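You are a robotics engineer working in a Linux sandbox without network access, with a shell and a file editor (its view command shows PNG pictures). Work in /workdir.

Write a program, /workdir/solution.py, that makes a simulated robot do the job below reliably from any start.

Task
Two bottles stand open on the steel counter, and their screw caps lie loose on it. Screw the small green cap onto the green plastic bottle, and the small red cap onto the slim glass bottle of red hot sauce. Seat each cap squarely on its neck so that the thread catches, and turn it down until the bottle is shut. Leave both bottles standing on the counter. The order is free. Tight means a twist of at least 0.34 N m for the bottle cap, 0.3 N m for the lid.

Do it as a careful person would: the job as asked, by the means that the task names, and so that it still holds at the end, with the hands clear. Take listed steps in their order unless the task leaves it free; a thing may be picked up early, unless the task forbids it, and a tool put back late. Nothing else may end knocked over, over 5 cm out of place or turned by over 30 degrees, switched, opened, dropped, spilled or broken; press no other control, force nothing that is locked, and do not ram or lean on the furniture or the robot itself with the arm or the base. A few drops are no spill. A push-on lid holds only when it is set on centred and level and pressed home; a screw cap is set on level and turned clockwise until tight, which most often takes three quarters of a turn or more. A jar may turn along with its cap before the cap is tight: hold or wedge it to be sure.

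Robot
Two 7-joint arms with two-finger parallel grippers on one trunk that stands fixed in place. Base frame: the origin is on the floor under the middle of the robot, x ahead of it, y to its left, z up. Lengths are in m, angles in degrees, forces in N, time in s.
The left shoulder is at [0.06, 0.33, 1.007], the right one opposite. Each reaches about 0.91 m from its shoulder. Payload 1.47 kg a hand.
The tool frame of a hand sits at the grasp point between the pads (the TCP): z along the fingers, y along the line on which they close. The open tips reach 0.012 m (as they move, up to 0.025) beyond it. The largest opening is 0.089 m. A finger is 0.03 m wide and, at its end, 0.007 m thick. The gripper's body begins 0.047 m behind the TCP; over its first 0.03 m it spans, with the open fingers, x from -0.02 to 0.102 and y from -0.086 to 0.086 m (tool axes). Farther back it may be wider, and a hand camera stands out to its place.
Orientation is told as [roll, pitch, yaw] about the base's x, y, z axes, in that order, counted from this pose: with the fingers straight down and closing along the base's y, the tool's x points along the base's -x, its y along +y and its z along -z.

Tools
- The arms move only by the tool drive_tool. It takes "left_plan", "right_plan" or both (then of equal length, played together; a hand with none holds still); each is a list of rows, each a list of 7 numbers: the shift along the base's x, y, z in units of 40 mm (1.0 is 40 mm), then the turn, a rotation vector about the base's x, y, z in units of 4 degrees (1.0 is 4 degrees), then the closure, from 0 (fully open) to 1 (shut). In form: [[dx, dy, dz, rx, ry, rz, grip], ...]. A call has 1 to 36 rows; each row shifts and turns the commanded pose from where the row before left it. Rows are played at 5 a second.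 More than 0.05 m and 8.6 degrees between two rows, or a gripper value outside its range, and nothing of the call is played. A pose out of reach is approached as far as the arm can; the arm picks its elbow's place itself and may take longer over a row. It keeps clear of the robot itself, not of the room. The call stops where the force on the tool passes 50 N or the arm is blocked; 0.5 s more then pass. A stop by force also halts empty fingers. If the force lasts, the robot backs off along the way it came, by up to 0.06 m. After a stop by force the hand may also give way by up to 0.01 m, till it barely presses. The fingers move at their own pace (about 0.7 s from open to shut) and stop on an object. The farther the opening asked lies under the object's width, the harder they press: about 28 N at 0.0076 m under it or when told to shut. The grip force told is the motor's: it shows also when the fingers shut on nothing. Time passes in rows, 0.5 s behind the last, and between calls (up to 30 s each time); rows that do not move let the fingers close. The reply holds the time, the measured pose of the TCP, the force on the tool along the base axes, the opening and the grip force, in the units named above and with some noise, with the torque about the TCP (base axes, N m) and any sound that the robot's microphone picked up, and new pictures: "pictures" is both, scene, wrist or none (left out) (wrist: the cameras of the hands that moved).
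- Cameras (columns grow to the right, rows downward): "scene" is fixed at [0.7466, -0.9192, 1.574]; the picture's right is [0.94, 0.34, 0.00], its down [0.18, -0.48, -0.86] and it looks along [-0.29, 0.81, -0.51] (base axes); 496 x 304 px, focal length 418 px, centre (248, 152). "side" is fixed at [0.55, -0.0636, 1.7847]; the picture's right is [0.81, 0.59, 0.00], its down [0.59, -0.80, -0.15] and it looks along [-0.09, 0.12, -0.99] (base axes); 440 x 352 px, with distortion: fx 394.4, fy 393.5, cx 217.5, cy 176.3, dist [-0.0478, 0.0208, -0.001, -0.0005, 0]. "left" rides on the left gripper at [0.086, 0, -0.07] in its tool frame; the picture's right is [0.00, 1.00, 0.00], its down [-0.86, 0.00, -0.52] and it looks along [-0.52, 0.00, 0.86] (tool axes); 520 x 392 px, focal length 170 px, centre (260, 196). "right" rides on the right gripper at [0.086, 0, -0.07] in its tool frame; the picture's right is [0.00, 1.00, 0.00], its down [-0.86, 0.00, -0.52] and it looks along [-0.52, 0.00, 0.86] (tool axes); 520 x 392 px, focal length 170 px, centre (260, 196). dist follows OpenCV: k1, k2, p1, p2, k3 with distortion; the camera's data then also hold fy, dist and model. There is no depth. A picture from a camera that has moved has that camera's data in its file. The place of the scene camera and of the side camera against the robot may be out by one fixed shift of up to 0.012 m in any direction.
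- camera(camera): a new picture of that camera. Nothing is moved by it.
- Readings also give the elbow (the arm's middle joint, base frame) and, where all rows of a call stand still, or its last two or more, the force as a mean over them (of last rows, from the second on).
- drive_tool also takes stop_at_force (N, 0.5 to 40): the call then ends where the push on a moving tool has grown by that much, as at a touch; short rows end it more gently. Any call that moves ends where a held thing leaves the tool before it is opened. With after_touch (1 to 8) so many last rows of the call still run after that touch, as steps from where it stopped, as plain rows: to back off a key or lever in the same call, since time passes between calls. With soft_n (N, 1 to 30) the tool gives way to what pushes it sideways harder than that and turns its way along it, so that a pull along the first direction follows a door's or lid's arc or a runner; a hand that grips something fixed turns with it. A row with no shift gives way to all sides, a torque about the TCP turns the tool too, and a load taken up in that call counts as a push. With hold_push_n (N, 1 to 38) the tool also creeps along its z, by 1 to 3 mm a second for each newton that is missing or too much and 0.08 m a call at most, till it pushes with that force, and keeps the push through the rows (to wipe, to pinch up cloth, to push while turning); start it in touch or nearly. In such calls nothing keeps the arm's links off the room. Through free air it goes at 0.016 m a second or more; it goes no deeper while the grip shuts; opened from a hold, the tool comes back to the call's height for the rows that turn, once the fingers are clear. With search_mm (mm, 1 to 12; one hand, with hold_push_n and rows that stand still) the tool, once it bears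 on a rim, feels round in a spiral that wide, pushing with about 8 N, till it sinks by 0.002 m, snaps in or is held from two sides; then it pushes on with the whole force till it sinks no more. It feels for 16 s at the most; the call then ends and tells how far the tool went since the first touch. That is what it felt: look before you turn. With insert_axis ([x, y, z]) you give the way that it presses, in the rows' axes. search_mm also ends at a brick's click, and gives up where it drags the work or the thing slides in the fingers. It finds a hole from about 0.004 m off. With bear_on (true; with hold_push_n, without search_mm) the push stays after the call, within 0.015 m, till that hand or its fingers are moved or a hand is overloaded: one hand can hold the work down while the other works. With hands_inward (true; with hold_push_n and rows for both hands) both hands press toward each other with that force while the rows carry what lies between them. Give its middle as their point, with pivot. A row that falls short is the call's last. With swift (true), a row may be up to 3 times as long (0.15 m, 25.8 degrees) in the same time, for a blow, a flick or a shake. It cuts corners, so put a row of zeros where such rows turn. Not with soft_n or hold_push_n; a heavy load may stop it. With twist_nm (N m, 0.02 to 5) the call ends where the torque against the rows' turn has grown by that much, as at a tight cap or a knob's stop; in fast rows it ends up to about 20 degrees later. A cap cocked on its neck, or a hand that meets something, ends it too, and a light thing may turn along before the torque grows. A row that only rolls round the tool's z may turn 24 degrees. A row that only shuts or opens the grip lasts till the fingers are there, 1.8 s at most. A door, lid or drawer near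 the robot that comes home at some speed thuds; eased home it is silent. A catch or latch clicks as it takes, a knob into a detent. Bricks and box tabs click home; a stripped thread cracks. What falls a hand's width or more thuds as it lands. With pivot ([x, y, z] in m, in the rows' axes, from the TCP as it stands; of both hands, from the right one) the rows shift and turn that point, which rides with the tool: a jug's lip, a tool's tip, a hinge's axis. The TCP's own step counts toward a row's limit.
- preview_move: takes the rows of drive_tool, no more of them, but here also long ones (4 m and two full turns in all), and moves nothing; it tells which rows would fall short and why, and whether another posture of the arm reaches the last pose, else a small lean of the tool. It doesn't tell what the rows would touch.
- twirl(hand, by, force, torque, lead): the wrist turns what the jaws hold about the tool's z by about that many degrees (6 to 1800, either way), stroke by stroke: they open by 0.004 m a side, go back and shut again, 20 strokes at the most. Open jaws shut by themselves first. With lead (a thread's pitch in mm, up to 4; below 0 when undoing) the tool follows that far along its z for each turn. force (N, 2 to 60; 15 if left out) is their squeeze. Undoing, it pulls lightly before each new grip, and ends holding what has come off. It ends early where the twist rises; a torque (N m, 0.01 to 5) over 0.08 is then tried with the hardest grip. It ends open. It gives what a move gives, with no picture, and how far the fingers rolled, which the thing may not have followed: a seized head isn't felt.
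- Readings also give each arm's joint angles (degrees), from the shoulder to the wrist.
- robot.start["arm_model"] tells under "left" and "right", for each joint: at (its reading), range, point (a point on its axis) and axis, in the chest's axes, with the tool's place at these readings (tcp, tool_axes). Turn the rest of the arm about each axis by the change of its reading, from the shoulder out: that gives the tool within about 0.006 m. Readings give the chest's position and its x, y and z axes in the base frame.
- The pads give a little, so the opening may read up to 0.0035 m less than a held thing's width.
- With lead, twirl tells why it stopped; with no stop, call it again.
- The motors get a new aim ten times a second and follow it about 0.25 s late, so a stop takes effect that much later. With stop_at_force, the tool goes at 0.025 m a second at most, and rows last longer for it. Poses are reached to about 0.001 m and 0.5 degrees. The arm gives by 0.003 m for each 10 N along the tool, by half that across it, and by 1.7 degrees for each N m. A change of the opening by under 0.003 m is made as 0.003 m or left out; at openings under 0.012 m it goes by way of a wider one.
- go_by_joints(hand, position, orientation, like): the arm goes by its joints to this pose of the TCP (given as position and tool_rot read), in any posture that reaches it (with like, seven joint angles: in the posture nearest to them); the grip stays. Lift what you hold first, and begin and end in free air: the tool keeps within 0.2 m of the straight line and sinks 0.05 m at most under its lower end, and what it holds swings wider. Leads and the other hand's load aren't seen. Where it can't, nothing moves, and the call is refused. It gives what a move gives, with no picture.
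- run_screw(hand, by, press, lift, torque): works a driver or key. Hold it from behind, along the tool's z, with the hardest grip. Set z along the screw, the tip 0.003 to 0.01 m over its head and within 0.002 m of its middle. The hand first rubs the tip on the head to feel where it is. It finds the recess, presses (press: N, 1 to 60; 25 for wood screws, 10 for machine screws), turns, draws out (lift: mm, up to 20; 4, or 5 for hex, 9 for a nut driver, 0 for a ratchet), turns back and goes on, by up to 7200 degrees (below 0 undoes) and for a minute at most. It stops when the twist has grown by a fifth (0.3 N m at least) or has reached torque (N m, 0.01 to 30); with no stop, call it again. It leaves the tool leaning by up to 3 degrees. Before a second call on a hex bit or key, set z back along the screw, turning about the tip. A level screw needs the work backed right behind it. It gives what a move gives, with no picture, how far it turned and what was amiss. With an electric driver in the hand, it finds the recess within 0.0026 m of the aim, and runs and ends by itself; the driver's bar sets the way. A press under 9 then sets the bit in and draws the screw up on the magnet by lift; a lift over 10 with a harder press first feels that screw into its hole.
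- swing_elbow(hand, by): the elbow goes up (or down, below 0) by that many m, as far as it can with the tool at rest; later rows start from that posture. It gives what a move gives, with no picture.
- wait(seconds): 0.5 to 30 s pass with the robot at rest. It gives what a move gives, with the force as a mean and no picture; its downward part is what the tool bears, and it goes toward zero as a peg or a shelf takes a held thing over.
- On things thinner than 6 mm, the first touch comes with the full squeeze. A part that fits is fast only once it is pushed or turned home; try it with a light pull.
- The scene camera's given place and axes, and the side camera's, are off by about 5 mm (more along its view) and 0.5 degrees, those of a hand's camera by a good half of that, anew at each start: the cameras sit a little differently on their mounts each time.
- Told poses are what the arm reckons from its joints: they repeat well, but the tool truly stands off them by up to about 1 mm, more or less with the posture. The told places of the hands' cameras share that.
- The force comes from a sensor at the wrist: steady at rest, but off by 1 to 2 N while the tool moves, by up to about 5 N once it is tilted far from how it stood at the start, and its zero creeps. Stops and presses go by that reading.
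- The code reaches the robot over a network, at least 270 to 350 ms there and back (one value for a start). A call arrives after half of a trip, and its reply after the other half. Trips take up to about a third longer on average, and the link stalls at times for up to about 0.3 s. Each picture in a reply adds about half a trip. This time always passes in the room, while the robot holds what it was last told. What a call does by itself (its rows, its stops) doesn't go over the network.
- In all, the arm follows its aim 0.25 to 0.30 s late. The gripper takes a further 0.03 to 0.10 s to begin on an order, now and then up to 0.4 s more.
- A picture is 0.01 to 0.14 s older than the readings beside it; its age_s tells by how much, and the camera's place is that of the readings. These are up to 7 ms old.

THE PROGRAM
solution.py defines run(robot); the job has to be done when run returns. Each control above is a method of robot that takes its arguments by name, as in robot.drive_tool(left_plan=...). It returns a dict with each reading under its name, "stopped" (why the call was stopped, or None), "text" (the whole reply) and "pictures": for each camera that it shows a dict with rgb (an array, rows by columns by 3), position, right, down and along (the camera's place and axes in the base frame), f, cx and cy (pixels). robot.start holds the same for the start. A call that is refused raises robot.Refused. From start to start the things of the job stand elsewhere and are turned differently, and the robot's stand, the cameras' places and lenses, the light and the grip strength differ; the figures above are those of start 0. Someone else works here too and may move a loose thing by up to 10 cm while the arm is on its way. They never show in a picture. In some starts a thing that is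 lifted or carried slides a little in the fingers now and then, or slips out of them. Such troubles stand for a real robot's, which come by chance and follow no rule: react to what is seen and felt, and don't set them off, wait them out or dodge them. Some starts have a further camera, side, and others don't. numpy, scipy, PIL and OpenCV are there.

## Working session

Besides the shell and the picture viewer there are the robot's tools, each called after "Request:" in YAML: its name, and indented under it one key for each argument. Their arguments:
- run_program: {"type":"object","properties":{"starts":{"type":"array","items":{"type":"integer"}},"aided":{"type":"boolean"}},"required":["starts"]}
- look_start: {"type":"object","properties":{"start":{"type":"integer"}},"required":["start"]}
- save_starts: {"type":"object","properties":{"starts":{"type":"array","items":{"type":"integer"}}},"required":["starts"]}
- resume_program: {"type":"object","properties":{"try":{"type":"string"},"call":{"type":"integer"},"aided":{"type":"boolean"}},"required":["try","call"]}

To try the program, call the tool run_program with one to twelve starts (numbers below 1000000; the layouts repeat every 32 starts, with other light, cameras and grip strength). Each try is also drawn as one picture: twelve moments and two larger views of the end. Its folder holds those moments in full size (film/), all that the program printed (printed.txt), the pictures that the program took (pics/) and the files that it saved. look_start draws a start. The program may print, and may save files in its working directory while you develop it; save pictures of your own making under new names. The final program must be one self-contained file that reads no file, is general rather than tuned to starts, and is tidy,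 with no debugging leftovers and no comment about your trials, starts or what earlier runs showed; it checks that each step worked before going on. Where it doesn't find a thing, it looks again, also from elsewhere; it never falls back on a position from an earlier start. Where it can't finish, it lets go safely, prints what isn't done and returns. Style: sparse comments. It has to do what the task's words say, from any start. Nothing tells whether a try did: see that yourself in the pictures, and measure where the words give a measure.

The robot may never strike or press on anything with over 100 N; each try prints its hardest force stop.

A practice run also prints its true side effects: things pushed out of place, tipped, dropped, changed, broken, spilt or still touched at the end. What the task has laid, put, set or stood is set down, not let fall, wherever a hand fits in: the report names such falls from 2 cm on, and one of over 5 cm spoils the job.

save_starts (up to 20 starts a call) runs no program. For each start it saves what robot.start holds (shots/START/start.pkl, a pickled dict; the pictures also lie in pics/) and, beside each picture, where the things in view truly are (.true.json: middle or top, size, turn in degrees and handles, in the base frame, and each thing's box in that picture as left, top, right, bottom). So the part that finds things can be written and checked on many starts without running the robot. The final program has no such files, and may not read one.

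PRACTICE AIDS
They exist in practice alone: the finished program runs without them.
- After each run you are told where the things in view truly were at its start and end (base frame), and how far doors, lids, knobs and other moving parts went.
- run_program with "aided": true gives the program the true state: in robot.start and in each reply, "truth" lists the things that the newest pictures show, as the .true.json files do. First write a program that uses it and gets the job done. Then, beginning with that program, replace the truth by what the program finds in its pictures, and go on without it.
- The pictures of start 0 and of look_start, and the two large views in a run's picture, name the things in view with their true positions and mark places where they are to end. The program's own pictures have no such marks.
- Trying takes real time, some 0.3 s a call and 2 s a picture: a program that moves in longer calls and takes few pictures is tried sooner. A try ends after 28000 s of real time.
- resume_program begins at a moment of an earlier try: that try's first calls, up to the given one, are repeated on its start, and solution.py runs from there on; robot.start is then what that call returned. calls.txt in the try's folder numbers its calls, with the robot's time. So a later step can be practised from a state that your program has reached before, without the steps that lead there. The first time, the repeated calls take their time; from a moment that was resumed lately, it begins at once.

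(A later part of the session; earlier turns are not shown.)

View /workdir/v/a.png

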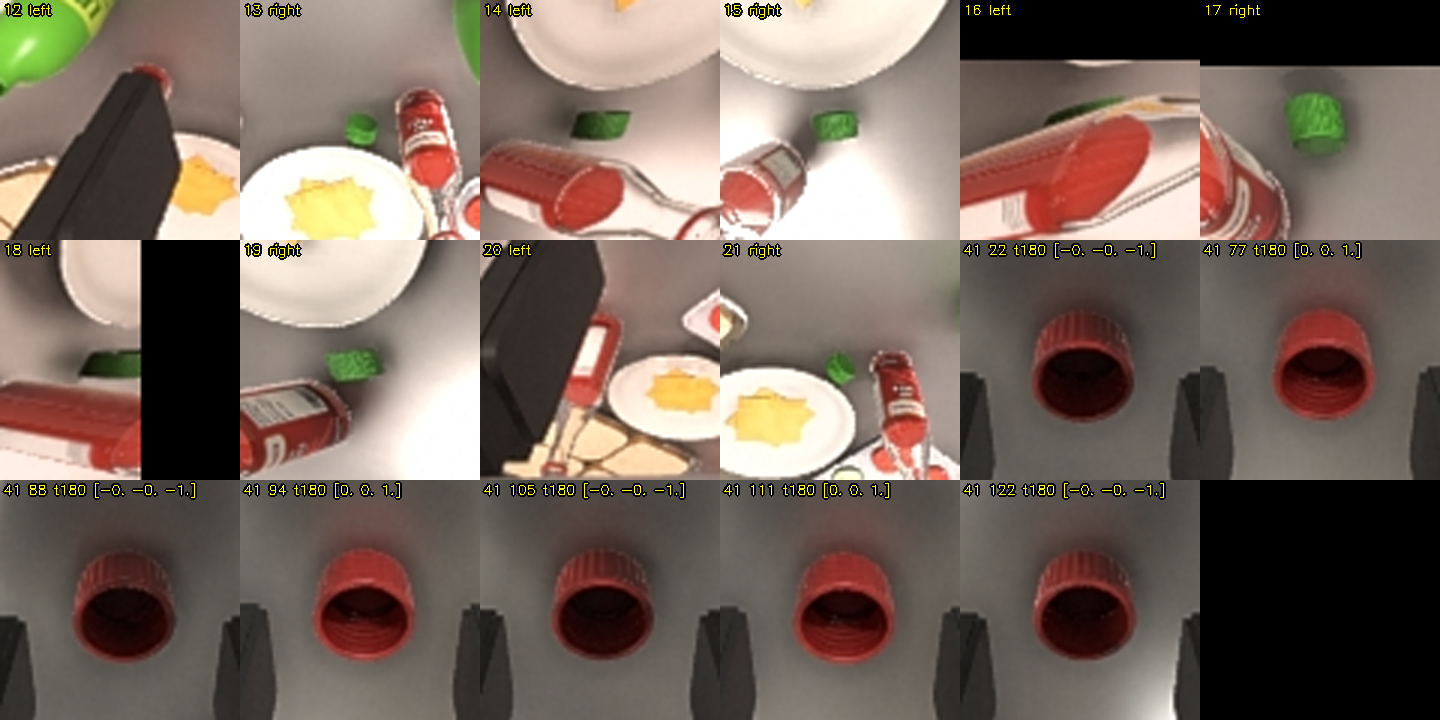

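```bash
cd /workdir && wc -l src/*.py && cat src/1_base.py src/2_plan.py
```

```text
  264 src/1_base.py
  312 src/2_plan.py
  231 src/3_see.py
  384 src/4_job.py
 1191 total
"""Screws the green cap onto the lime bottle and the red cap onto the hot sauce bottle.

One hand holds a bottle from the side and watches its neck, while the other
takes the cap from above, seats it and turns it tight.
"""
import warnings
from contextlib import contextmanager
from copy import copy
from dataclasses import dataclass, replace
from functools import lru_cache, partial
from itertools import islice, product

import cv2
import numpy as np
from numpy.linalg import norm
from scipy.ndimage import gaussian_filter1d, map_coordinates
from scipy.spatial.transform import Rotation

UP = np.array([0.0, 0.0, 1.0])
DOWN = np.diag([-1.0, 1.0, -1.0])
OTHER = {"left": "right", "right": "left"}
SIDE = {"left": 1, "right": -1}
COUNTER = 0.80
OPEN = 0.089
PICK_OPENING = 0.046
TWIRL_OPENING = 0.040
BACK = 0.09  # a side grip begins this far behind the bottle
RISE = 0.19  # and this much higher
DEEP = 0.004  # a held bottle's axis lies this far beyond the TCP
ABOVE = 0.23  # a pick begins this far over the cap
LOW = 0.03  # the hand tilts this far over the cap
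TILTS = (55, -35)  # a cap is tipped over by taking it at the first and setting it down at the second
HOVER = 0.03  # height of a carried cap over the rim
AWAY = 0.06  # the hand leaves the neck by this much before it swings
LIFTS = (0.004, 0.028)  # a bottle is carried just off the counter, or over a cap
ASTRAY = 0.035  # a bottle that was moved farther is put back
CLEAR = 0.008
STATIONS = ((0.42, 0.22, -20), (0.58, 0.19, 180), (0.44, 0.22, 180), (0.58, 0.40, 180), (0.42, 0.42, -45))  # x, y, yaw
PROBES = (0, 0.0012, -0.0012, 0.0001)  # offsets along the pads at which the cap is tried
ROUNDS = 24
REGION = ((0.30, -0.60), (0.82, 0.60))  # the part of the counter that the hands can work on
STEP = 0.0002  # spacing of the samples across an outline
SURE = 0.3  # the least quality of a fit that is believed


class Trouble(Exception):
    """A step did not work; the job starts over from a fresh look."""


@dataclass(frozen=True)
class Thing:
    """A round thing and its coloured parts, given by (height, radius) pairs from its foot up."""
    name: str
    colour: str
    profile: tuple
    paint: tuple
    plain: float = 0.5  # how well its colour must follow its shape in a picture

    @property
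    def height(self):
        return self.profile[-1][0]

    @property
    def radius(self):
        return max(r for _, r in self.profile)

    def balls(self, foot):
        """Spheres (centre, radius) that cover the thing."""
        if self.height < 2 * self.radius:
            return np.array([np.r_[foot + 0.003 * UP, 0.019]])
        z = np.linspace(0.8 * self.radius, self.height - 0.01, 13)
        r = np.maximum(np.interp(z, *zip(*self.profile)) + 0.001, 0.017)
        return np.c_[foot + z[:, None] * UP, r]


@dataclass(frozen=True)
class Pair:
    bottle: Thing
    cap: Thing
    neck: tuple  # the coloured part by which the neck is measured
    glass: tuple  # the part that distorts what is behind it
    hold_height: float
    hold_dip: float
    hold_width: float
    seated: float  # how far the cap's edge lies under the rim before it is turned
    shut: float  # the same when it is tight
    tight: float

    def grip_point(self, foot, R):
        return foot + self.hold_height * UP - DEEP * R[..., 2] * (1, 1, 0)

    def hover_point(self, foot):
        return foot + (self.bottle.height + HOVER + tip_reach(2 * self.cap.radius)) * UP


LIME = ((0, 0.026), (0.031, 0.031), (0.057, 0.0326), (0.094, 0.0307), (0.104, 0.0271), (0.117, 0.0218),
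        (0.127, 0.0106), (0.143, 0.0108))
SAUCE = ((0.005, 0.0222), (0.078, 0.0222), (0.0781, 0.0186), (0.091, 0.0186))
RING = ((0.1634, 0.0133), (0.1667, 0.0133))
PAIRS = (
    Pair(Thing("green bottle", "green", LIME, (LIME,)),
         Thing("green cap", "green", ((0, 0.0146), (0.0162, 0.0146)), (((0, 0.0137), (0.016, 0.014)),)),
         neck=LIME[2:], glass=(), hold_height=0.071, hold_dip=4, hold_width=0.064, seated=0.010, shut=0.013, tight=0.34),
    Pair(Thing("hot sauce bottle", "red", ((0, 0.023), (0.088, 0.023), (0.135, 0.0105), (0.183, 0.0115)), (SAUCE, RING), 0.35),
         Thing("red cap", "red", ((0, 0.014), (0.0183, 0.014)), (((0, 0.0131), (0.0172, 0.0127)),)),
         neck=RING, glass=((0.1675, 0.0125), (0.183, 0.0125)), hold_height=0.089, hold_dip=3, hold_width=0.0455,
         seated=0.0115, shut=0.0143, tight=0.30),
)


def unit(v):
    return v / (norm(v, axis=-1, keepdims=True) + 1e-12)


def rot_of(angles):
    return Rotation.from_euler("xyz", angles, degrees=True).as_matrix() @ DOWN


def angles_of(R):
    with warnings.catch_warnings():
        warnings.simplefilter("ignore")
        return Rotation.from_matrix(R @ DOWN.T).as_euler("xyz", degrees=True)


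def top_rot(yaw, tilt=0):
    """Fingers down; a tilt raises the camera's side."""
    return rot_of(np.stack(np.broadcast_arrays(0, tilt, yaw), -1))


def side_rot(yaw, dip):
    """Fingers level along yaw, with the camera on top."""
    return rot_of([0, 90 - dip, yaw + 180])


def tip_reach(width):
    """How far the finger tips stand out beyond the TCP."""
    return np.sqrt(0.055 ** 2 - (width / 2 - 0.009) ** 2) - 0.030


def pick_point(foot, R=DOWN):
    """The TCP at which the fingers stand on the counter round a cap."""
    depth = (0.015 * np.abs(R[..., 2, :1]) - 0.017) / R[..., 2, 2:]
    return foot + 0.017 * UP + (depth - tip_reach(PICK_OPENING)) * R[..., 2]


def at_height(p, z):
    return p * (1, 1, 0) + z * UP


def apart(a, b):
    """The gap between two sets of spheres."""
    return (norm(a[:, None, :3] - b[:, :3], axis=-1) - a[:, 3:] - b[:, 3]).min(initial=1.0)


class Arm:
    """Kinematics of one arm, for many postures at once."""

    def __init__(self, start, hand):
        model = start["arm_model"][hand]
        chest, origin = np.array(start["chest axes"], float).T, np.array(start["chest position"], float)
        axes = np.array(model["axis"]) @ chest.T
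        self.side = SIDE[hand]
        self.zero = np.radians(model["at"])
        self.low, self.high = np.radians(model["range"]).T
        self.points = np.array(model["point"]) @ chest.T + origin
        self.axes = axes / norm(axes, axis=1)[:, None]
        self.cross = np.array([np.cross(np.eye(3), a) for a in self.axes])
        self.tcp = chest @ model["tcp"] + origin
        self.R = Rotation.from_matrix(chest @ np.array(model["tool_axes"]).T).as_matrix()

    def forward(self, q):
        """TCP, tool axes, joint points and joint axes."""
        d = (q - self.zero)[..., None, None]
        turns = np.eye(3) + np.sin(d) * self.cross + (1 - np.cos(d)) * (self.cross @ self.cross)
        R, t, points, axes = np.eye(3) + 0 * turns[..., 0, :, :], 0.0, [], []
        for i in range(7):
            points.append(R @ self.points[i] + t)
            axes.append(R @ self.axes[i])
            R = R @ turns[..., i, :, :]
            t = points[i] - R @ self.points[i]
        return R @ self.tcp + t, R @ self.R, np.stack(points, -2), np.stack(axes, -2)

    def inverse(self, p, R, q, rounds=12):
        """Postures near q with the same elbow swing; NaN where the pose is out of reach."""
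        q = np.array(q, float)
        lost = np.isnan(q).any(-1)
        q[lost] = self.zero
        for _ in range(rounds):
            at, rot, points, axes = self.forward(q)
            miss = np.concatenate([p - at, 0.3 * Rotation.from_matrix(R @ rot.swapaxes(-1, -2)).as_rotvec()], -1)
            off = norm(miss, axis=-1)
            if off.max() < 2e-4:
                break
            J = np.concatenate([np.cross(axes, at[..., None, :] - points), 0.3 * axes], -1)
            J[..., 2, :] = 0
            step = (J @ np.linalg.solve(J.swapaxes(-1, -2) @ J + 2e-4 * np.eye(6), miss[..., None]))[..., 0]
            q += step / np.maximum(1, np.abs(step).max(-1, keepdims=True) / 0.4)
        q[lost | (off > 1e-3)] = np.nan
        return q

    def posture(self, p, R, swing=0.0):
        """Elbow-up postures for the given poses."""
        level = R[..., 2, 2] > -0.5
        wrist = p - 0.25 * R[..., 2] - self.points[0]
        bearing = -self.side * np.degrees(np.arctan2(wrist[..., 1], wrist[..., 0]))
        seed = np.stack(np.broadcast_arrays(bearing - 0.85 * swing, 20, swing, 110, 180 * level, 65, 180 * level), -1)
        q = self.inverse(p, R, np.radians(seed), rounds=30)
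        return (q + np.pi) % (2 * np.pi) - np.pi

    def slack(self, q):
        """Degrees to the nearest joint limit, stretched elbow or straight wrist."""
        room = np.minimum(q - self.low, self.high - q).min(-1)
        room = np.minimum(room, np.minimum(q[..., 3] - np.radians(46), q[..., 5] - np.radians(10)))
        return np.nan_to_num(np.degrees(room), nan=-99.0)


@lru_cache(maxsize=None)
def hand_shape(width):
    """Boxes that cover the gripper in the tool frame, and points along their edges."""
    y, tip = width / 2, tip_reach(width)
    boxes = [((-0.027, -0.047, -0.075), (0.027, 0.047, -0.047)), ((-0.038, -0.052, -0.15), (0.038, 0.052, -0.075)),
             ((-0.06, -0.022, -0.125), (-0.035, 0.022, -0.078)), ((0.07, -0.016, -0.08), (0.103, 0.016, -0.06)),
             ((0.075, -0.016, -0.1), (0.113, 0.016, -0.072)), ((0.035, -0.006, -0.125), (0.085, 0.006, -0.09))]
    finger = [(y, y + 0.011, tip - 0.035, tip), (y, y + 0.024, tip - 0.05, tip - 0.035),
              (y, y + 0.034, tip - 0.066, tip - 0.05), (0.0, 0.066 + 0.45 * y, -0.1, tip - 0.066)]
    for inner, outer, back, front in finger:
        boxes += [((-0.016, inner, back), (0.016, outer, front)), ((-0.016, -outer, back), (0.016, -inner, front))]
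    points = [p for low, high in boxes
              for p in product(*(np.linspace(a, b, int((b - a) / 0.025) + 2) for a, b in zip(low, high)))]
    return np.array(boxes), np.array(points)


class Body:
    """The room that an arm and its hand take up in one posture."""

    def __init__(self, arm, q, width):
        self.q = q
        self.p, self.R, at, axes = arm.forward(q)
        self.boxes, points = hand_shape(round(width, 3))
        self.points = np.c_[points @ self.R.T + self.p, np.zeros(len(points))]
        forearm = at[5] + axes[4] * ((at[3] - at[5]) @ axes[4])
        housing = at[5] + 0.06 * arm.side * axes[5]
        heel = at[6] - 0.11 * self.R[:, 2]
        links = [(at[1], at[3], 0.09, 9), (at[3], forearm, 0.08, 3), (forearm, at[5], 0.06, 10),
                 ((forearm + at[5]) / 2, housing, 0.055, 6), (housing, at[5], 0.055, 3), (at[5], heel, 0.05, 3),
                 (heel, at[6], 0.046, 4)]
        self.balls = np.vstack([np.linspace((*a, r), (*b, r), count) for a, b, r, count in links])

    def hand_gap(self, balls):
        local = (balls[:, :3] - self.p) @ self.R
        beyond = np.maximum(self.boxes[:, None, 0] - local, local - self.boxes[:, None, 1])
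        return (norm(np.maximum(beyond, 0), axis=-1) - balls[:, 3]).min(initial=1.0)

    def gap(self, balls, other=None):
        """Distance to the spheres and to the other arm, whose elbow may drift a little."""
        gap = min(self.hand_gap(balls), apart(self.balls, balls))
        if other:
            gap = min(gap, min(self.gap(other.balls), other.hand_gap(self.balls)) - 0.015)
            if norm(self.p - other.p) < 0.35:
                gap = min(gap, self.hand_gap(other.points))
        return gap

    def lowest(self):
        return min(self.points[:, 2].min(), (self.balls[:, 2] - self.balls[:, 3]).min())


@dataclass
class Pick:
    """How a hand stands round a cap, and how it carries the cap away."""
    hand: str
    yaw: float
    tilt: float
    bodies: list  # from the counter up into free air
    height: float = 0.0
    spin: float = 0.0
    over: Body = None  # in free air above where the cap goes


@dataclass
class Shift:
    """A cap's move to another place on the counter, and how it will lie there."""
    cap: Thing
    pick: Pick
    release: Pick
    place: np.ndarray
    top: np.ndarray


@dataclass
class Hold:
    """A side grip on a bottle, the place it takes the bottle to, and the other hand's part."""
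    pair: Pair
    hand: str
    yaw: float
    R: np.ndarray
    cost: float
    way: np.ndarray  # postures from the grip back and up into free air
    place: np.ndarray = None
    lift: float = 0.0
    body: Body = None
    pick: Pick = None


def spread(places, gap):
    """The places in their order, less those that lie near an earlier one."""
    kept = []
    for place in places:
        if all(norm(place - other) > gap for other in kept):
            kept.append(place)
    return kept


class Planner:
    """Chooses grips and ways that keep clear of the things and of the other arm."""

    def __init__(self, start):
        self.arms = {hand: Arm(start, hand) for hand in OTHER}
        self.parked = {hand: Body(arm, arm.posture(np.array([0.30, 0.60 * arm.side, 1.15]), top_rot(-60 * arm.side)), OPEN)
                       for hand, arm in self.arms.items()}
        self.at = {}
        self.top = {}  # where the closed end of a cap points, if not up
        self.free = np.zeros((2, 2))
        self.failed = []  # side grips that ended in trouble

    def note(self, found):
        """Takes in new places; the counter counts as bare in the stretch that the things first spanned."""
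        if found and not self.at:
            feet = np.array(list(found.values()))[:, :2]
            self.free = np.array([feet.min(0) - (0.005, 0.12), feet.max(0) + (0.005, 0.12)])
            self.cap_line = feet[-1, 0]
        self.at.update(found)

    def lay(self, cap, foot, top):
        self.at[cap], self.top[cap] = foot, top
        if top[2] > 0.5:
            del self.top[cap]

    def obstacles(self, *but):
        return np.vstack([np.empty((0, 4))] + [t.balls(foot) for t, foot in self.at.items() if t not in but])

    def clearance(self, hand, postures, width, balls, other=None):
        arm = self.arms[hand]
        if arm.slack(np.array(postures)).min() < 3:
            return -1.0
        return min(Body(arm, q, width).gap(balls, other or self.parked[OTHER[hand]]) for q in postures)

    def swing_is_clear(self, hand, q, balls, other=None):
        """Whether the arm can go by its joints between its park and this posture."""
        park = self.parked[hand].q
        way = [Body(self.arms[hand], q, OPEN) for q in np.linspace(park, q, int(np.abs(q - park).max() / 0.2) + 5)]
        return all(b.lowest() > COUNTER + 0.1 and b.gap(balls, other or self.parked[OTHER[hand]]) > 0.015 for b in way)

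    def is_free(self, places):
        return ((places[..., :2] > self.free[0]) & (places[..., :2] < self.free[1])).all(-1)

    def room(self, thing, places):
        """How far the places are from all other things."""
        return np.min([norm(places - p, axis=-1) for t, p in self.at.items() if t != thing], axis=0, initial=1.0)

    def places(self, thing):
        """The thing's own place, then the vacant ones."""
        foot, steps = self.at[thing], np.arange(-0.3, 0.31, 0.025)
        places = at_height(foot + np.array([(x, y, 0) for x in steps for y in steps]), COUNTER)
        vacant = self.is_free(places) & (self.room(thing, places) > 0.11) & (norm(places - foot, axis=1) > 0.01)
        return np.vstack([foot, places[vacant]])

    def way_out(self, hand, point, R, q):
        way = [q]
        for back, up in ((BACK / 2, 0), (BACK, 0), (BACK, RISE / 3), (BACK, 2 * RISE / 3), (BACK, RISE)):
            way.append(self.arms[hand].inverse(point - back * R[..., 2] + up * UP, R, way[-1]))
        return np.array(way)

    def side_grips(self, hand, pair):
        """The best posture for each direction from which the hand can take the bottle."""
        arm, balls = self.arms[hand], self.obstacles(pair.bottle)
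        yaws, swings = np.meshgrid(np.arange(-85.0, 86, 5), np.arange(-45.0, 46, 15), indexing="ij")
        R = np.array([side_rot(yaw, pair.hold_dip) for yaw in yaws.flat])
        point = pair.grip_point(self.at[pair.bottle], R)
        ways = self.way_out(hand, point, R, arm.posture(point, R, swings.ravel()))
        slack = arm.slack(ways).min(0).reshape(yaws.shape)
        costs = 0.04 * np.maximum(0, 22 - slack) + 0.003 * np.abs(swings) + 0.003 * np.abs(yaws)
        costs += 0.3 * sum(np.abs(yaws - yaw) < 12 for *grip, yaw in self.failed if grip == [pair, hand])
        holds = []
        for i in np.ravel_multi_index((range(len(yaws)), costs.argmin(1)), yaws.shape):
            if slack.flat[i] < 6 or Body(arm, ways[0, i], OPEN).lowest() < COUNTER + CLEAR:
                continue
            gap = self.clearance(hand, ways[:, i], OPEN, balls)
            if gap > CLEAR and self.swing_is_clear(hand, ways[-1, i], self.obstacles()):
                holds.append(Hold(pair, hand, yaws.flat[i], R[i], costs.flat[i] + 40 * max(0, 0.03 - gap), ways[:, i]))
        return holds

    def carry(self, hold, place):
        """The hold with the bottle taken straight to place, if nothing is in the way there or out."""
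        pair, arm, lift = hold.pair, self.arms[hold.hand], 0.0
        foot, balls, way = self.at[pair.bottle], self.obstacles(pair.bottle), hold.way[:1]
        if norm(place - foot) > 0.005:
            feet = np.linspace(foot, place, int(norm(place - foot) / 0.025) + 2)
            for lift in LIFTS:
                gaps = [apart(pair.bottle.balls(f + lift * UP), balls) for f in feet]
                if min(gaps[1:]) > min(CLEAR, gaps[0]):
                    break
            else:
                return None
            way = arm.inverse(pair.grip_point(feet, hold.R), hold.R, np.tile(way, (len(feet), 1)))
            if self.clearance(hold.hand, way, 2 * pair.bottle.radius, balls) < CLEAR:
                return None
            out = self.way_out(hold.hand, pair.grip_point(place, hold.R), hold.R, way[-1])
            if self.clearance(hold.hand, out, OPEN, balls) < CLEAR:
                return None
            if not self.swing_is_clear(hold.hand, out[-1], np.vstack([balls, pair.bottle.balls(place)])):
                return None
        body = Body(arm, way[-1], 2 * pair.bottle.radius)
        return replace(hold, place=place, lift=lift, body=body, cost=hold.cost + 1.5 * (lift > LIFTS[0]))

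    def picks(self, hand, foot, balls, tilt=0, yaws=range(-180, 180, 15)):
        """Ways to come down over a cap and to stand round it, upright or tilted."""
        arm, R = self.arms[hand], top_rot(yaws)
        way = [arm.posture(pick_point(foot) + ABOVE * UP, R)]
        steps = [(up, 0) for up in np.linspace(ABOVE, LOW, 4)[1:]] + [(LOW, tilt * k / 3) for k in (1, 2, 3) if tilt]
        for up, angle in [*steps, (0, tilt)]:
            R = top_rot(yaws, angle)
            way.insert(0, arm.inverse(pick_point(foot, R) + up * UP, R, way[0]))
        way = np.array(way)
        fit = (arm.slack(way).min(0) > 3) & (np.abs(way[..., 6]).max(0) < np.radians(160))
        picks = [Pick(hand, yaws[i], tilt, [Body(arm, q, PICK_OPENING) for q in way[:, i]]) for i in np.flatnonzero(fit)]
        return [pick for pick in picks if min(b.gap(balls) for b in pick.bodies) > CLEAR]

    def route(self, pick, over, heights, balls, other=None):
        """The pick with the lowest carry that takes its cap to below a posture, if there is one."""
        arm, start = self.arms[pick.hand], pick.bodies[-1]
        spin = arm.side * (over.q[6] - over.q[0] - start.q[6] + start.q[0])
        parts = np.linspace(0, 1, int(norm(over.p - start.p) / 0.03 + abs(spin) / 0.4) + 3)[:, None]
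        R = Rotation.from_rotvec(parts * spin * UP).as_matrix() @ start.R
        for height in heights if self.swing_is_clear(pick.hand, start.q, balls, other) else ():
            line = at_height(start.p + parts * (over.p - start.p), height - 0.012)  # the cap may hang low
            way = arm.inverse(line, R, start.q + parts * (over.q - start.q))
            if self.clearance(pick.hand, way, 0.03, balls, other) > CLEAR:
                return replace(pick, height=height, spin=np.degrees(spin), over=over)
        return None

    def over_neck(self, hold):
        """The other hand's posture high over the neck, if it has room to twirl there."""
        pair, hand = hold.pair, OTHER[hold.hand]
        arm, point = self.arms[hand], pair.hover_point(hold.place)
        for R in (top_rot(hold.yaw + 180), top_rot(hold.yaw)):
            q = arm.posture(point, R)
            if arm.slack(q) > 6 and abs(q[6]) < np.radians(130):
                low = arm.inverse(point - (HOVER + pair.seated) * UP, R, q)
                sweep = [np.r_[low[:6], roll] for roll in np.radians(range(-165, 180, 30))]
                balls, away = self.obstacles(pair.bottle, pair.cap), arm.inverse(point + AWAY * UP, R, q)
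                if (self.clearance(hand, sweep + [away], TWIRL_OPENING, balls, hold.body) > 0.002
                        and self.swing_is_clear(hand, away, np.vstack([balls, pair.bottle.balls(hold.place)]), hold.body)):
                    return Body(arm, away, OPEN)
        return None

    def fetch(self, hold, picks):
        """The hold with the pick that best brings the cap over the held bottle."""
        pair = hold.pair
        balls = np.vstack([self.obstacles(pair.bottle, pair.cap), pair.bottle.balls(hold.place)])
        gaps = [p.bodies[0].gap(balls, hold.body) for p in picks]
        over = self.over_neck(hold) if max(gaps) > CLEAR else None
        if over is None:
            return None
        costs = [40 * max(0, 0.03 - gap) + 0.15 * abs(p.bodies[0].q[6] - over.q[6]) for p, gap in zip(picks, gaps)]
        for i in [i for i in np.argsort(costs) if gaps[i] > CLEAR][:6]:
            if min(b.gap(balls, hold.body) for b in picks[i].bodies) > CLEAR:
                pick = self.route(picks[i], over, over.p[2] - np.array([0.055, 0.03, 0]), balls, hold.body)
                if pick:
                    return replace(hold, pick=pick, cost=hold.cost + costs[i])
        return None

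    def capping(self, pair, tries=500):
        """The cheapest way to hold the bottle and bring its cap."""
        foot, cap, options = self.at[pair.bottle], self.at[pair.cap], []
        places = self.places(pair.bottle)
        places = places[norm(places - cap, axis=1) > 0.11]
        for hand in OTHER:
            picks = self.picks(OTHER[hand], cap, self.obstacles(pair.bottle, pair.cap))
            if not picks or not len(places):
                continue
            elbows = self.arms[OTHER[hand]].posture(pair.hover_point(places), np.tile(DOWN, (len(places), 1, 1)))[:, 3]
            for hold, place in product(self.side_grips(hand, pair), places[np.nan_to_num(elbows) > np.radians(53)]):
                far = norm(place - foot)
                options.append((hold.cost + 0.4 * (far > 0) + 5 * far, hold, place, picks))
        best = None
        for cost, hold, place, picks in sorted(options, key=lambda option: option[0])[:tries]:
            if best and best.cost < cost + 0.25:
                break
            hold = self.carry(replace(hold, cost=cost), place)
            hold = hold and self.fetch(hold, picks)
            if hold and (not best or hold.cost < best.cost):
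                best = hold
        return best

    def shifts(self, cap, tipping):
        """Ways to take a cap to a vacant place, as it lies or tipped a quarter turn towards upright."""
        foot, top, balls = self.at[cap], self.top.get(cap, UP), self.obstacles(cap)
        yaws, tilts = range(-180, 180, 15), (TILTS if tipping else (0, 0))
        if abs(top[2]) < 0.5:
            yaws, tilts = np.degrees(np.arctan2(-top[1], -top[0])) + np.array([0] if tipping else [0, 180]), (0, tilts[0])
        if tilts[0] and not self.is_free(foot):
            return
        picks = {hand: self.picks(hand, foot, balls, tilts[0], yaws) for hand in OTHER}
        places = self.places(cap)[1:]
        drops = np.array([ABOVE - (LOW if self.is_free(foot) else 2 * LOW), 0.09, 0])
        costs = norm(places - foot, axis=1) + 2 * np.abs(places[:, 0] - self.cap_line) - 2 * np.minimum(self.room(cap, places), 0.2)
        for place, hand in product(spread(places[np.argsort(costs)], 0.07), (hand for hand in OTHER if picks[hand])):
            arm = self.arms[hand]
            releases = self.picks(hand, place, balls, tilts[1])
            ease = {id(p): min(40, arm.slack(np.array([b.q for b in p.bodies])).min()) / 40
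                    + min(0.04, p.bodies[0].gap(balls)) / 0.02 for p in picks[hand] + releases}
            ways = sorted(product(picks[hand], releases), key=lambda way: 0.15 * abs(way[0].bodies[-1].q[6] - way[1].bodies[-1].q[6])
                          - ease[id(way[0])] - ease[id(way[1])])
            for pick, release in ways[:6]:
                over = release.bodies[-1]
                pick = self.route(pick, over, over.p[2] - drops, balls)
                if pick and self.swing_is_clear(hand, over.q, balls):
                    turned = top_rot(release.yaw, release.tilt) @ top_rot(pick.yaw, pick.tilt).T @ top
                    yield Shift(cap, pick, release, place, turned)
                    break

    def advance(self, pair, tries=500):
        """Caps the bottle, or tips its cap if that does not lie upright."""
        if pair.cap in self.top:
            return next(self.shifts(pair.cap, tipping=True), None)
        return self.capping(pair, tries)

    def imagine(self, thing, place, top=None):
        ahead = copy(self)
        ahead.at, ahead.top = {**self.at, thing: place}, dict(self.top)
        if thing in self.top:
            ahead.top[thing] = top
        return ahead

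    def fetching(self, pair):
        """A move of the cap after which the work on this pair can advance."""
        for shift in islice(self.shifts(pair.cap, tipping=False), 8):
            if self.imagine(pair.cap, shift.place, shift.top).advance(pair, tries=150):
                return shift
        return None

    def clearing(self, pair, lift, helps):
        """A move of either bottle after which the planner finds what helps this pair."""
        options = []
        for moved in (p for p in PAIRS if p.bottle in self.at):
            holds = sorted((h for hand in OTHER for h in self.side_grips(hand, moved)), key=lambda h: h.cost)
            for place in self.places(moved.bottle)[1:] if holds else ():
                room = min(0.25, self.room(moved.bottle, place))
                options.append((0.3 * norm(place - self.at[moved.bottle]) - room, holds, place))
        tried = []
        for _, holds, place in sorted(options, key=lambda option: option[0]):
            if any(h is holds and norm(place - p) < 0.06 for h, p in tried):
                continue
            move = next(filter(None, (self.carry(hold, place) for hold in holds)), None)
            if move and move.lift <= lift:
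                tried.append((holds, place))
                if helps(self.imagine(move.pair.bottle, place), pair):
                    return move
        return None

    def steps(self, pairs):
        """Candidates for the next step, from the most direct to the most roundabout."""
        direct = [step for step in map(self.advance, pairs) if step]
        yield from sorted(direct, key=lambda step: getattr(step, "cost", 0))
        yield from (self.clearing(pair, LIFTS[0], partial(Planner.advance, tries=150)) for pair in pairs)
        yield from map(self.fetching, pairs)
        yield from (self.clearing(pair, LIFTS[1], partial(Planner.advance, tries=150)) for pair in pairs)
        yield from (self.clearing(pair, LIFTS[1], Planner.fetching) for pair in pairs)

    def next_step(self, pairs):
        return next(filter(None, self.steps(pairs)), None)

    def homing(self, pair, place):
        """A move that puts the bottle back."""
        holds = sorted((h for hand in OTHER for h in self.side_grips(hand, pair)), key=lambda h: h.cost)
        return next(filter(None, (self.carry(hold, place) for hold in holds)), None)
```

```bash
cd /workdir && cat src/3_see.py
```

```text
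def lathe(profile, foot, axis=UP):
    """The convex pieces of a round thing, each given by its corners."""
    across = unit(np.cross(axis, (0.6, 0.48, 0.64)))
    angles = np.radians(range(0, 360, 10))[:, None]
    circle = np.cos(angles) * across + np.sin(angles) * np.cross(axis, across)
    rings = [foot + z * axis + r * circle for z, r in profile]
    return [np.vstack(pair) for pair in zip(rings, rings[1:])]


def middle(thing, foot, top):
    """The centre of a thing that stands on an end or lies on its side."""
    return foot + (thing.height / 2 if abs(top[2]) > 0.5 else thing.radius) * UP


def painted(thing, foot, top=UP):
    base = middle(thing, foot, top) - thing.height / 2 * top
    return [piece for profile in thing.paint for piece in lathe(profile, base, top)]


class View:
    """A hand camera's picture, and the hand's pose when it was taken."""

    def __init__(self, picture, p, R, width, mount):
        self.p, self.R, self.width, self.mount = p, R, width, mount
        self.axes = np.array([picture[name] for name in ("right", "down", "along")], float)
        self.f, self.centre = picture["f"], np.array([picture["cx"], picture["cy"]]) - 0.5
        rgb = np.asarray(picture["rgb"], float) + 1
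        r, g, b = cv2.split(rgb / np.median(rgb / rgb.mean(2, keepdims=True), axis=(0, 1)))
        level = np.maximum(r, g) + 60
        self.tints = {"red": np.maximum(0, r - np.maximum(2 * g - b, b)) / level,
                      "green": np.maximum(0, g - np.maximum(r, b)) / level, "dark": -(r + g + b) / 500}

    @property
    def eye(self):
        return self.p + self.R @ self.mount

    def project(self, points):
        local = (points - self.eye) @ self.axes.T
        return self.centre + self.f * local[..., :2] / np.maximum(local[..., 2:], 0.005)

    def pixel_size(self, points):
        return max(0.005, np.mean((points - self.eye) @ self.axes[2])) / self.f

    def tint(self, colour, points):
        x, y = np.moveaxis(self.project(points), -1, 0)
        return map_coordinates(self.tints[colour], [y, x], order=1, mode="nearest")

    def fingers(self, near, far, thickness, half=0.0146):
        """Boxes round both fingers, between two distances from their tips."""
        y, tip = self.width / 2, tip_reach(self.width) - 0.0015
        return [self.p + np.array(list(product((-half, half), (s * y, s * (y + thickness)), (tip - near, tip - far)))) @ self.R.T
                for s in (-1, 1)]

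    def hand(self):
        """Pieces that cover what the camera sees of its own gripper."""
        palm = self.p + np.array(list(product((-0.03, 0.028), (-0.1, 0.1), (-0.08, -0.045)))) @ self.R.T
        return [*self.fingers(-0.001, 0.035, 0.012, 0.016), *self.fingers(0.03, 0.08, 0.035, 0.018), palm]

    def cone(self, piece):
        """The corners on a piece's outline, and the outward normals of the planes of sight between them."""
        ring = piece[cv2.convexHull(self.project(piece).astype(np.float32), returnPoints=False).ravel()]
        ring = np.vstack([ring, ring[:1]])
        normals = unit(np.cross(ring[:-1] - self.eye, ring[1:] - self.eye))
        return ring, normals * np.sign(normals @ (self.eye - piece.mean(0)))[:, None]

    def outline(self, pieces, screens=()):
        """Points on the visible outline of the pieces, with their outward normals."""
        cones, points, normals = [self.cone(piece) for piece in pieces], [], []
        for ring, planes in cones:
            run = np.r_[0, np.cumsum(norm(np.diff(self.project(ring), axis=0), axis=1))]
            marks = np.linspace(0, run[-1], int(np.clip(run[-1] / 1.5, 16, 200)), endpoint=False)
            part, i = np.modf(np.interp(marks, run, range(len(run))))
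            i = np.minimum(i.astype(int), len(planes) - 1)
            points.append(ring[i] + part[:, None] * (ring[i + 1] - ring[i]))
            normals.append(planes[i])
        points, normals = np.vstack(points), np.vstack(normals)
        pixels = self.project(points)
        seen = (np.abs(pixels - self.centre) < self.centre - 3).all(1)
        for _, planes in cones + [self.cone(screen) for screen in screens]:
            seen &= ((points + 0.0005 * normals - self.eye) @ planes.T).max(1) > 0
        return points[seen], normals[seen]

    def edges(self, colour, points, normals, steps):
        """How sharply the colour ends, up to so many steps to either side of each point."""
        offsets = STEP * np.arange(-steps, steps + 1)
        tint = self.tint(colour, points[:, None] + offsets[:, None] * normals[:, None])
        blur = 0.8 * max(1.0, self.pixel_size(points) / STEP)
        fall = -3 * blur * gaussian_filter1d(tint, blur, order=1, mode="nearest")
        return fall / (np.abs(fall).max(1, keepdims=True) + 0.05)

    def mask(self, pieces):
        mask = np.zeros(self.tints["dark"].shape, np.uint8)
        for piece in pieces:
            cv2.fillConvexPoly(mask, cv2.convexHull(np.int32(16 * self.project(piece))), 1, shift=4)
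        return mask

    def likeness(self, pieces, colour, screens):
        """How much of the pieces is in sight, how well the colour follows their shape, and how strong it is."""
        inside, free = self.mask(pieces), self.mask([*screens, *self.hand()]) == 0
        near = free & (cv2.distanceTransform(1 - inside, cv2.DIST_L2, 3) < 0.012 / self.pixel_size(pieces[0]))
        shape, tint = inside[near] > 0, self.tints[colour][near]
        if min(shape.sum(), (~shape).sum()) < 15 or (np.abs(self.project(pieces[0]) - self.centre) > self.centre).any():
            return 0.0, 0.0, 0.0
        agreement = np.mean((shape - shape.mean()) * tint) / (shape.std() * (tint.std() + 0.01))
        return (shape.sum() / inside.sum()) ** 2, agreement, tint[shape].mean()


def fit(trace, colour, spans):
    """Shifts an outline, within the spans, onto the edges of a colour; gives the shift and the fit's quality.

    trace(shift) lists the shifted outline in each view as (view, points, normals, normals in the shift's axes).
    """
    shift, spans, quality = np.zeros(3), np.array(spans, float), 0.0
    for _ in range(3):
        traces = [parts for parts in trace(shift) if len(parts[1]) > 8]
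        if not traces:
            return shift, 0.0
        reach = norm(spans, axis=1)
        steps = int((norm(reach) + 0.003) / STEP)
        edges = np.vstack([view.edges(colour, points, normals, steps) for view, points, normals, _ in traces])
        normals, rows = np.vstack([parts[3] for parts in traces]), np.arange(len(edges))
        best, scale, count = np.zeros(3), 1.0, 25 if len(spans) < 3 else 13
        while scale * reach.max() > STEP / 2:
            shifts = best + np.array(list(product(np.linspace(-scale, scale, count), repeat=len(spans)))) @ spans
            part, i = np.modf(np.clip(steps + shifts @ normals.T / STEP, 0, 2 * steps - 0.01))
            i = i.astype(int)
            scores = (edges[rows, i] * (1 - part) + edges[rows, i + 1] * part).mean(1)
            best, quality, scale, count = shifts[scores.argmax()], scores.max(), 3 * scale / count, 9
        shift, spans = shift + best, spans * np.minimum(1, 0.002 / reach)[:, None]
    return shift, quality


def match(views, pieces, colour, spans, screens=()):
    """Fits a thing's coloured pieces, which the screens and the fingers may partly hide."""
    def trace(shift):
        for view in views:
            points, normals = view.outline([p + shift for p in pieces], [*screens, *view.hand()])
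            yield view, points, normals, normals
    return fit(trace, colour, spans)


def calibrate(views):
    """Corrects a camera's place on its hand by the fingers that it sees."""
    def trace(shift):
        for view in views:
            tips = [piece + view.R @ shift for piece in view.fingers(0, 0.03, 0.0074)]
            points, normals = view.outline(tips)
            x, _, z = ((points - view.p) @ view.R - shift - (0, 0, tip_reach(view.width))).T
            clear = (z > -0.011) | ((z > -0.028) & (x < -0.014))
            yield view, points[clear], normals[clear], normals[clear] @ view.R
    shift, quality = fit(trace, "dark", 0.012 * np.eye(3))
    if quality > SURE:
        views[0].mount -= shift


def blobs(view, thing):
    """The places on the counter where patches of the thing's colour and size would put it."""
    _, _, stats, pixels = cv2.connectedComponentsWithStats((view.tints[thing.colour] > 0.1).astype(np.uint8))
    rays = np.c_[(pixels[1:] - view.centre) / view.f, np.ones(len(pixels) - 1)] @ view.axes
    height = thing.paint[0][-1][0]
    depth = (COUNTER + height / 2 - view.eye[2]) / np.minimum(rays[:, 2], -0.01)
    feet = at_height(view.eye + depth[:, None] * rays, COUNTER)
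    size = stats[1:, cv2.CC_STAT_AREA] * (depth / view.f) ** 2 / (2 * thing.radius * max(height, 2 * thing.radius))
    return feet[(size > 0.1) & (size < 3) & ((feet[:, :2] > REGION[0]) & (feet[:, :2] < REGION[1])).all(1)]


def search(views, thing, others):
    """Where on the counter the thing is, if the views agree on a place."""
    screens = [piece for other, foot in others.items() for piece in lathe(other.profile, foot)]
    tried, found = [], [(0.0, None)]
    for foot in np.vstack([blobs(view, thing) for view in views]):
        if any(norm(foot - other) < 0.01 for other in tried):
            continue
        tried.append(foot)
        shift, quality = match(views, painted(thing, foot), thing.colour, thing.radius * np.eye(3)[:2], screens)
        pieces = painted(thing, foot + shift)
        weight, agreement, tint = np.transpose([view.likeness(pieces, thing.colour, screens) for view in views])
        likeness = weight @ agreement / (weight.sum() + 0.5) * min(1, 5 * tint.max())
        if likeness > thing.plain and quality > SURE:
            found.append((likeness * quality, foot + shift))
    return max(found, key=lambda pair: pair[0])[1]


def hollowness(view, cap, centre, end):
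    """Above 0 if this end of a cap is dark in its middle beside its edge; 0 if it is turned away."""
    face = centre + cap.height / 2 * end
    if unit(view.eye - face) @ end < 0.3:
        return 0.0
    *inner, edge = (view.tint("dark", lathe(((0, r * cap.radius),) * 2, face, end)[0]).mean() for r in (0.2, 0.4, 0.55, 0.88))
    return 0.75 - 0.2 * end[2] - np.mean(inner) / edge


def attitude(view, cap, foot, believed):
    """Where a cap that is seen from close by lies, and where its closed end points."""
    tops = [UP] + [np.array([np.cos(a), np.sin(a), 0]) for a in np.radians(range(0, 180, 12))]
    fits = [match([view], painted(cap, foot, top), cap.colour, 0.009 * np.eye(3)[:2]) for top in tops]
    (shift, _), top = max(zip(fits, tops), key=lambda pair: pair[0][1] + 0.03 * pair[1][2])
    centre, top = middle(cap, foot + shift, top), np.copysign(1, top @ believed) * top
    return foot + shift, min(top, -top, key=partial(hollowness, view, cap, centre))


def locate(view, thing, guess, top):
    """The foot of a thing that stands near the guess, or None."""
    shift, quality = match([view], painted(thing, guess, top), thing.colour, 0.012 * np.eye(3)[:2])
    return guess + shift if quality > 0.6 * thing.plain else None


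def locate_rim(view, pair, foot, capped):
    """The middle of the held bottle's mouth as the holder sees it, or None."""
    screens = lathe(pair.glass, foot) + capped * lathe(pair.cap.profile, foot + (pair.bottle.height - pair.shut) * UP)
    shift, quality = match([view], lathe(pair.neck, foot), pair.bottle.colour, np.diag([0.006, 0.006, 0.004]), screens)
    return foot + shift + pair.bottle.height * UP if quality > SURE else None


def sideways(view, pair, foot, screens):
    """How far the bottle, seen from above, stands off its guessed place across the line of sight; or None."""
    pieces = lathe(pair.bottle.paint[-1], foot)
    ray = unit(pieces[-1].mean(0) - view.eye)
    across = unit(np.cross(ray, UP))
    screens = [screen for screen in screens if screen[:, 2].max() > pieces[0][0, 2]]
    spans = [0.005 * across, 0.005 * np.cross(ray, across), 0.012 * ray]
    shift, quality = match([view], pieces, pair.bottle.colour, spans, [*lathe(pair.glass, foot), *screens])
    return shift @ across * across if quality > SURE else None


def locate_cap(view, cap, guess, play):
    """The middle of the cap's lower edge, or None; its distance from the holder's camera is taken as guessed."""
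    shift, quality = match([view], painted(cap, guess), cap.colour, [0.005 * view.R[:, 1], play * UP])
    return guess + shift if quality > SURE else None
```

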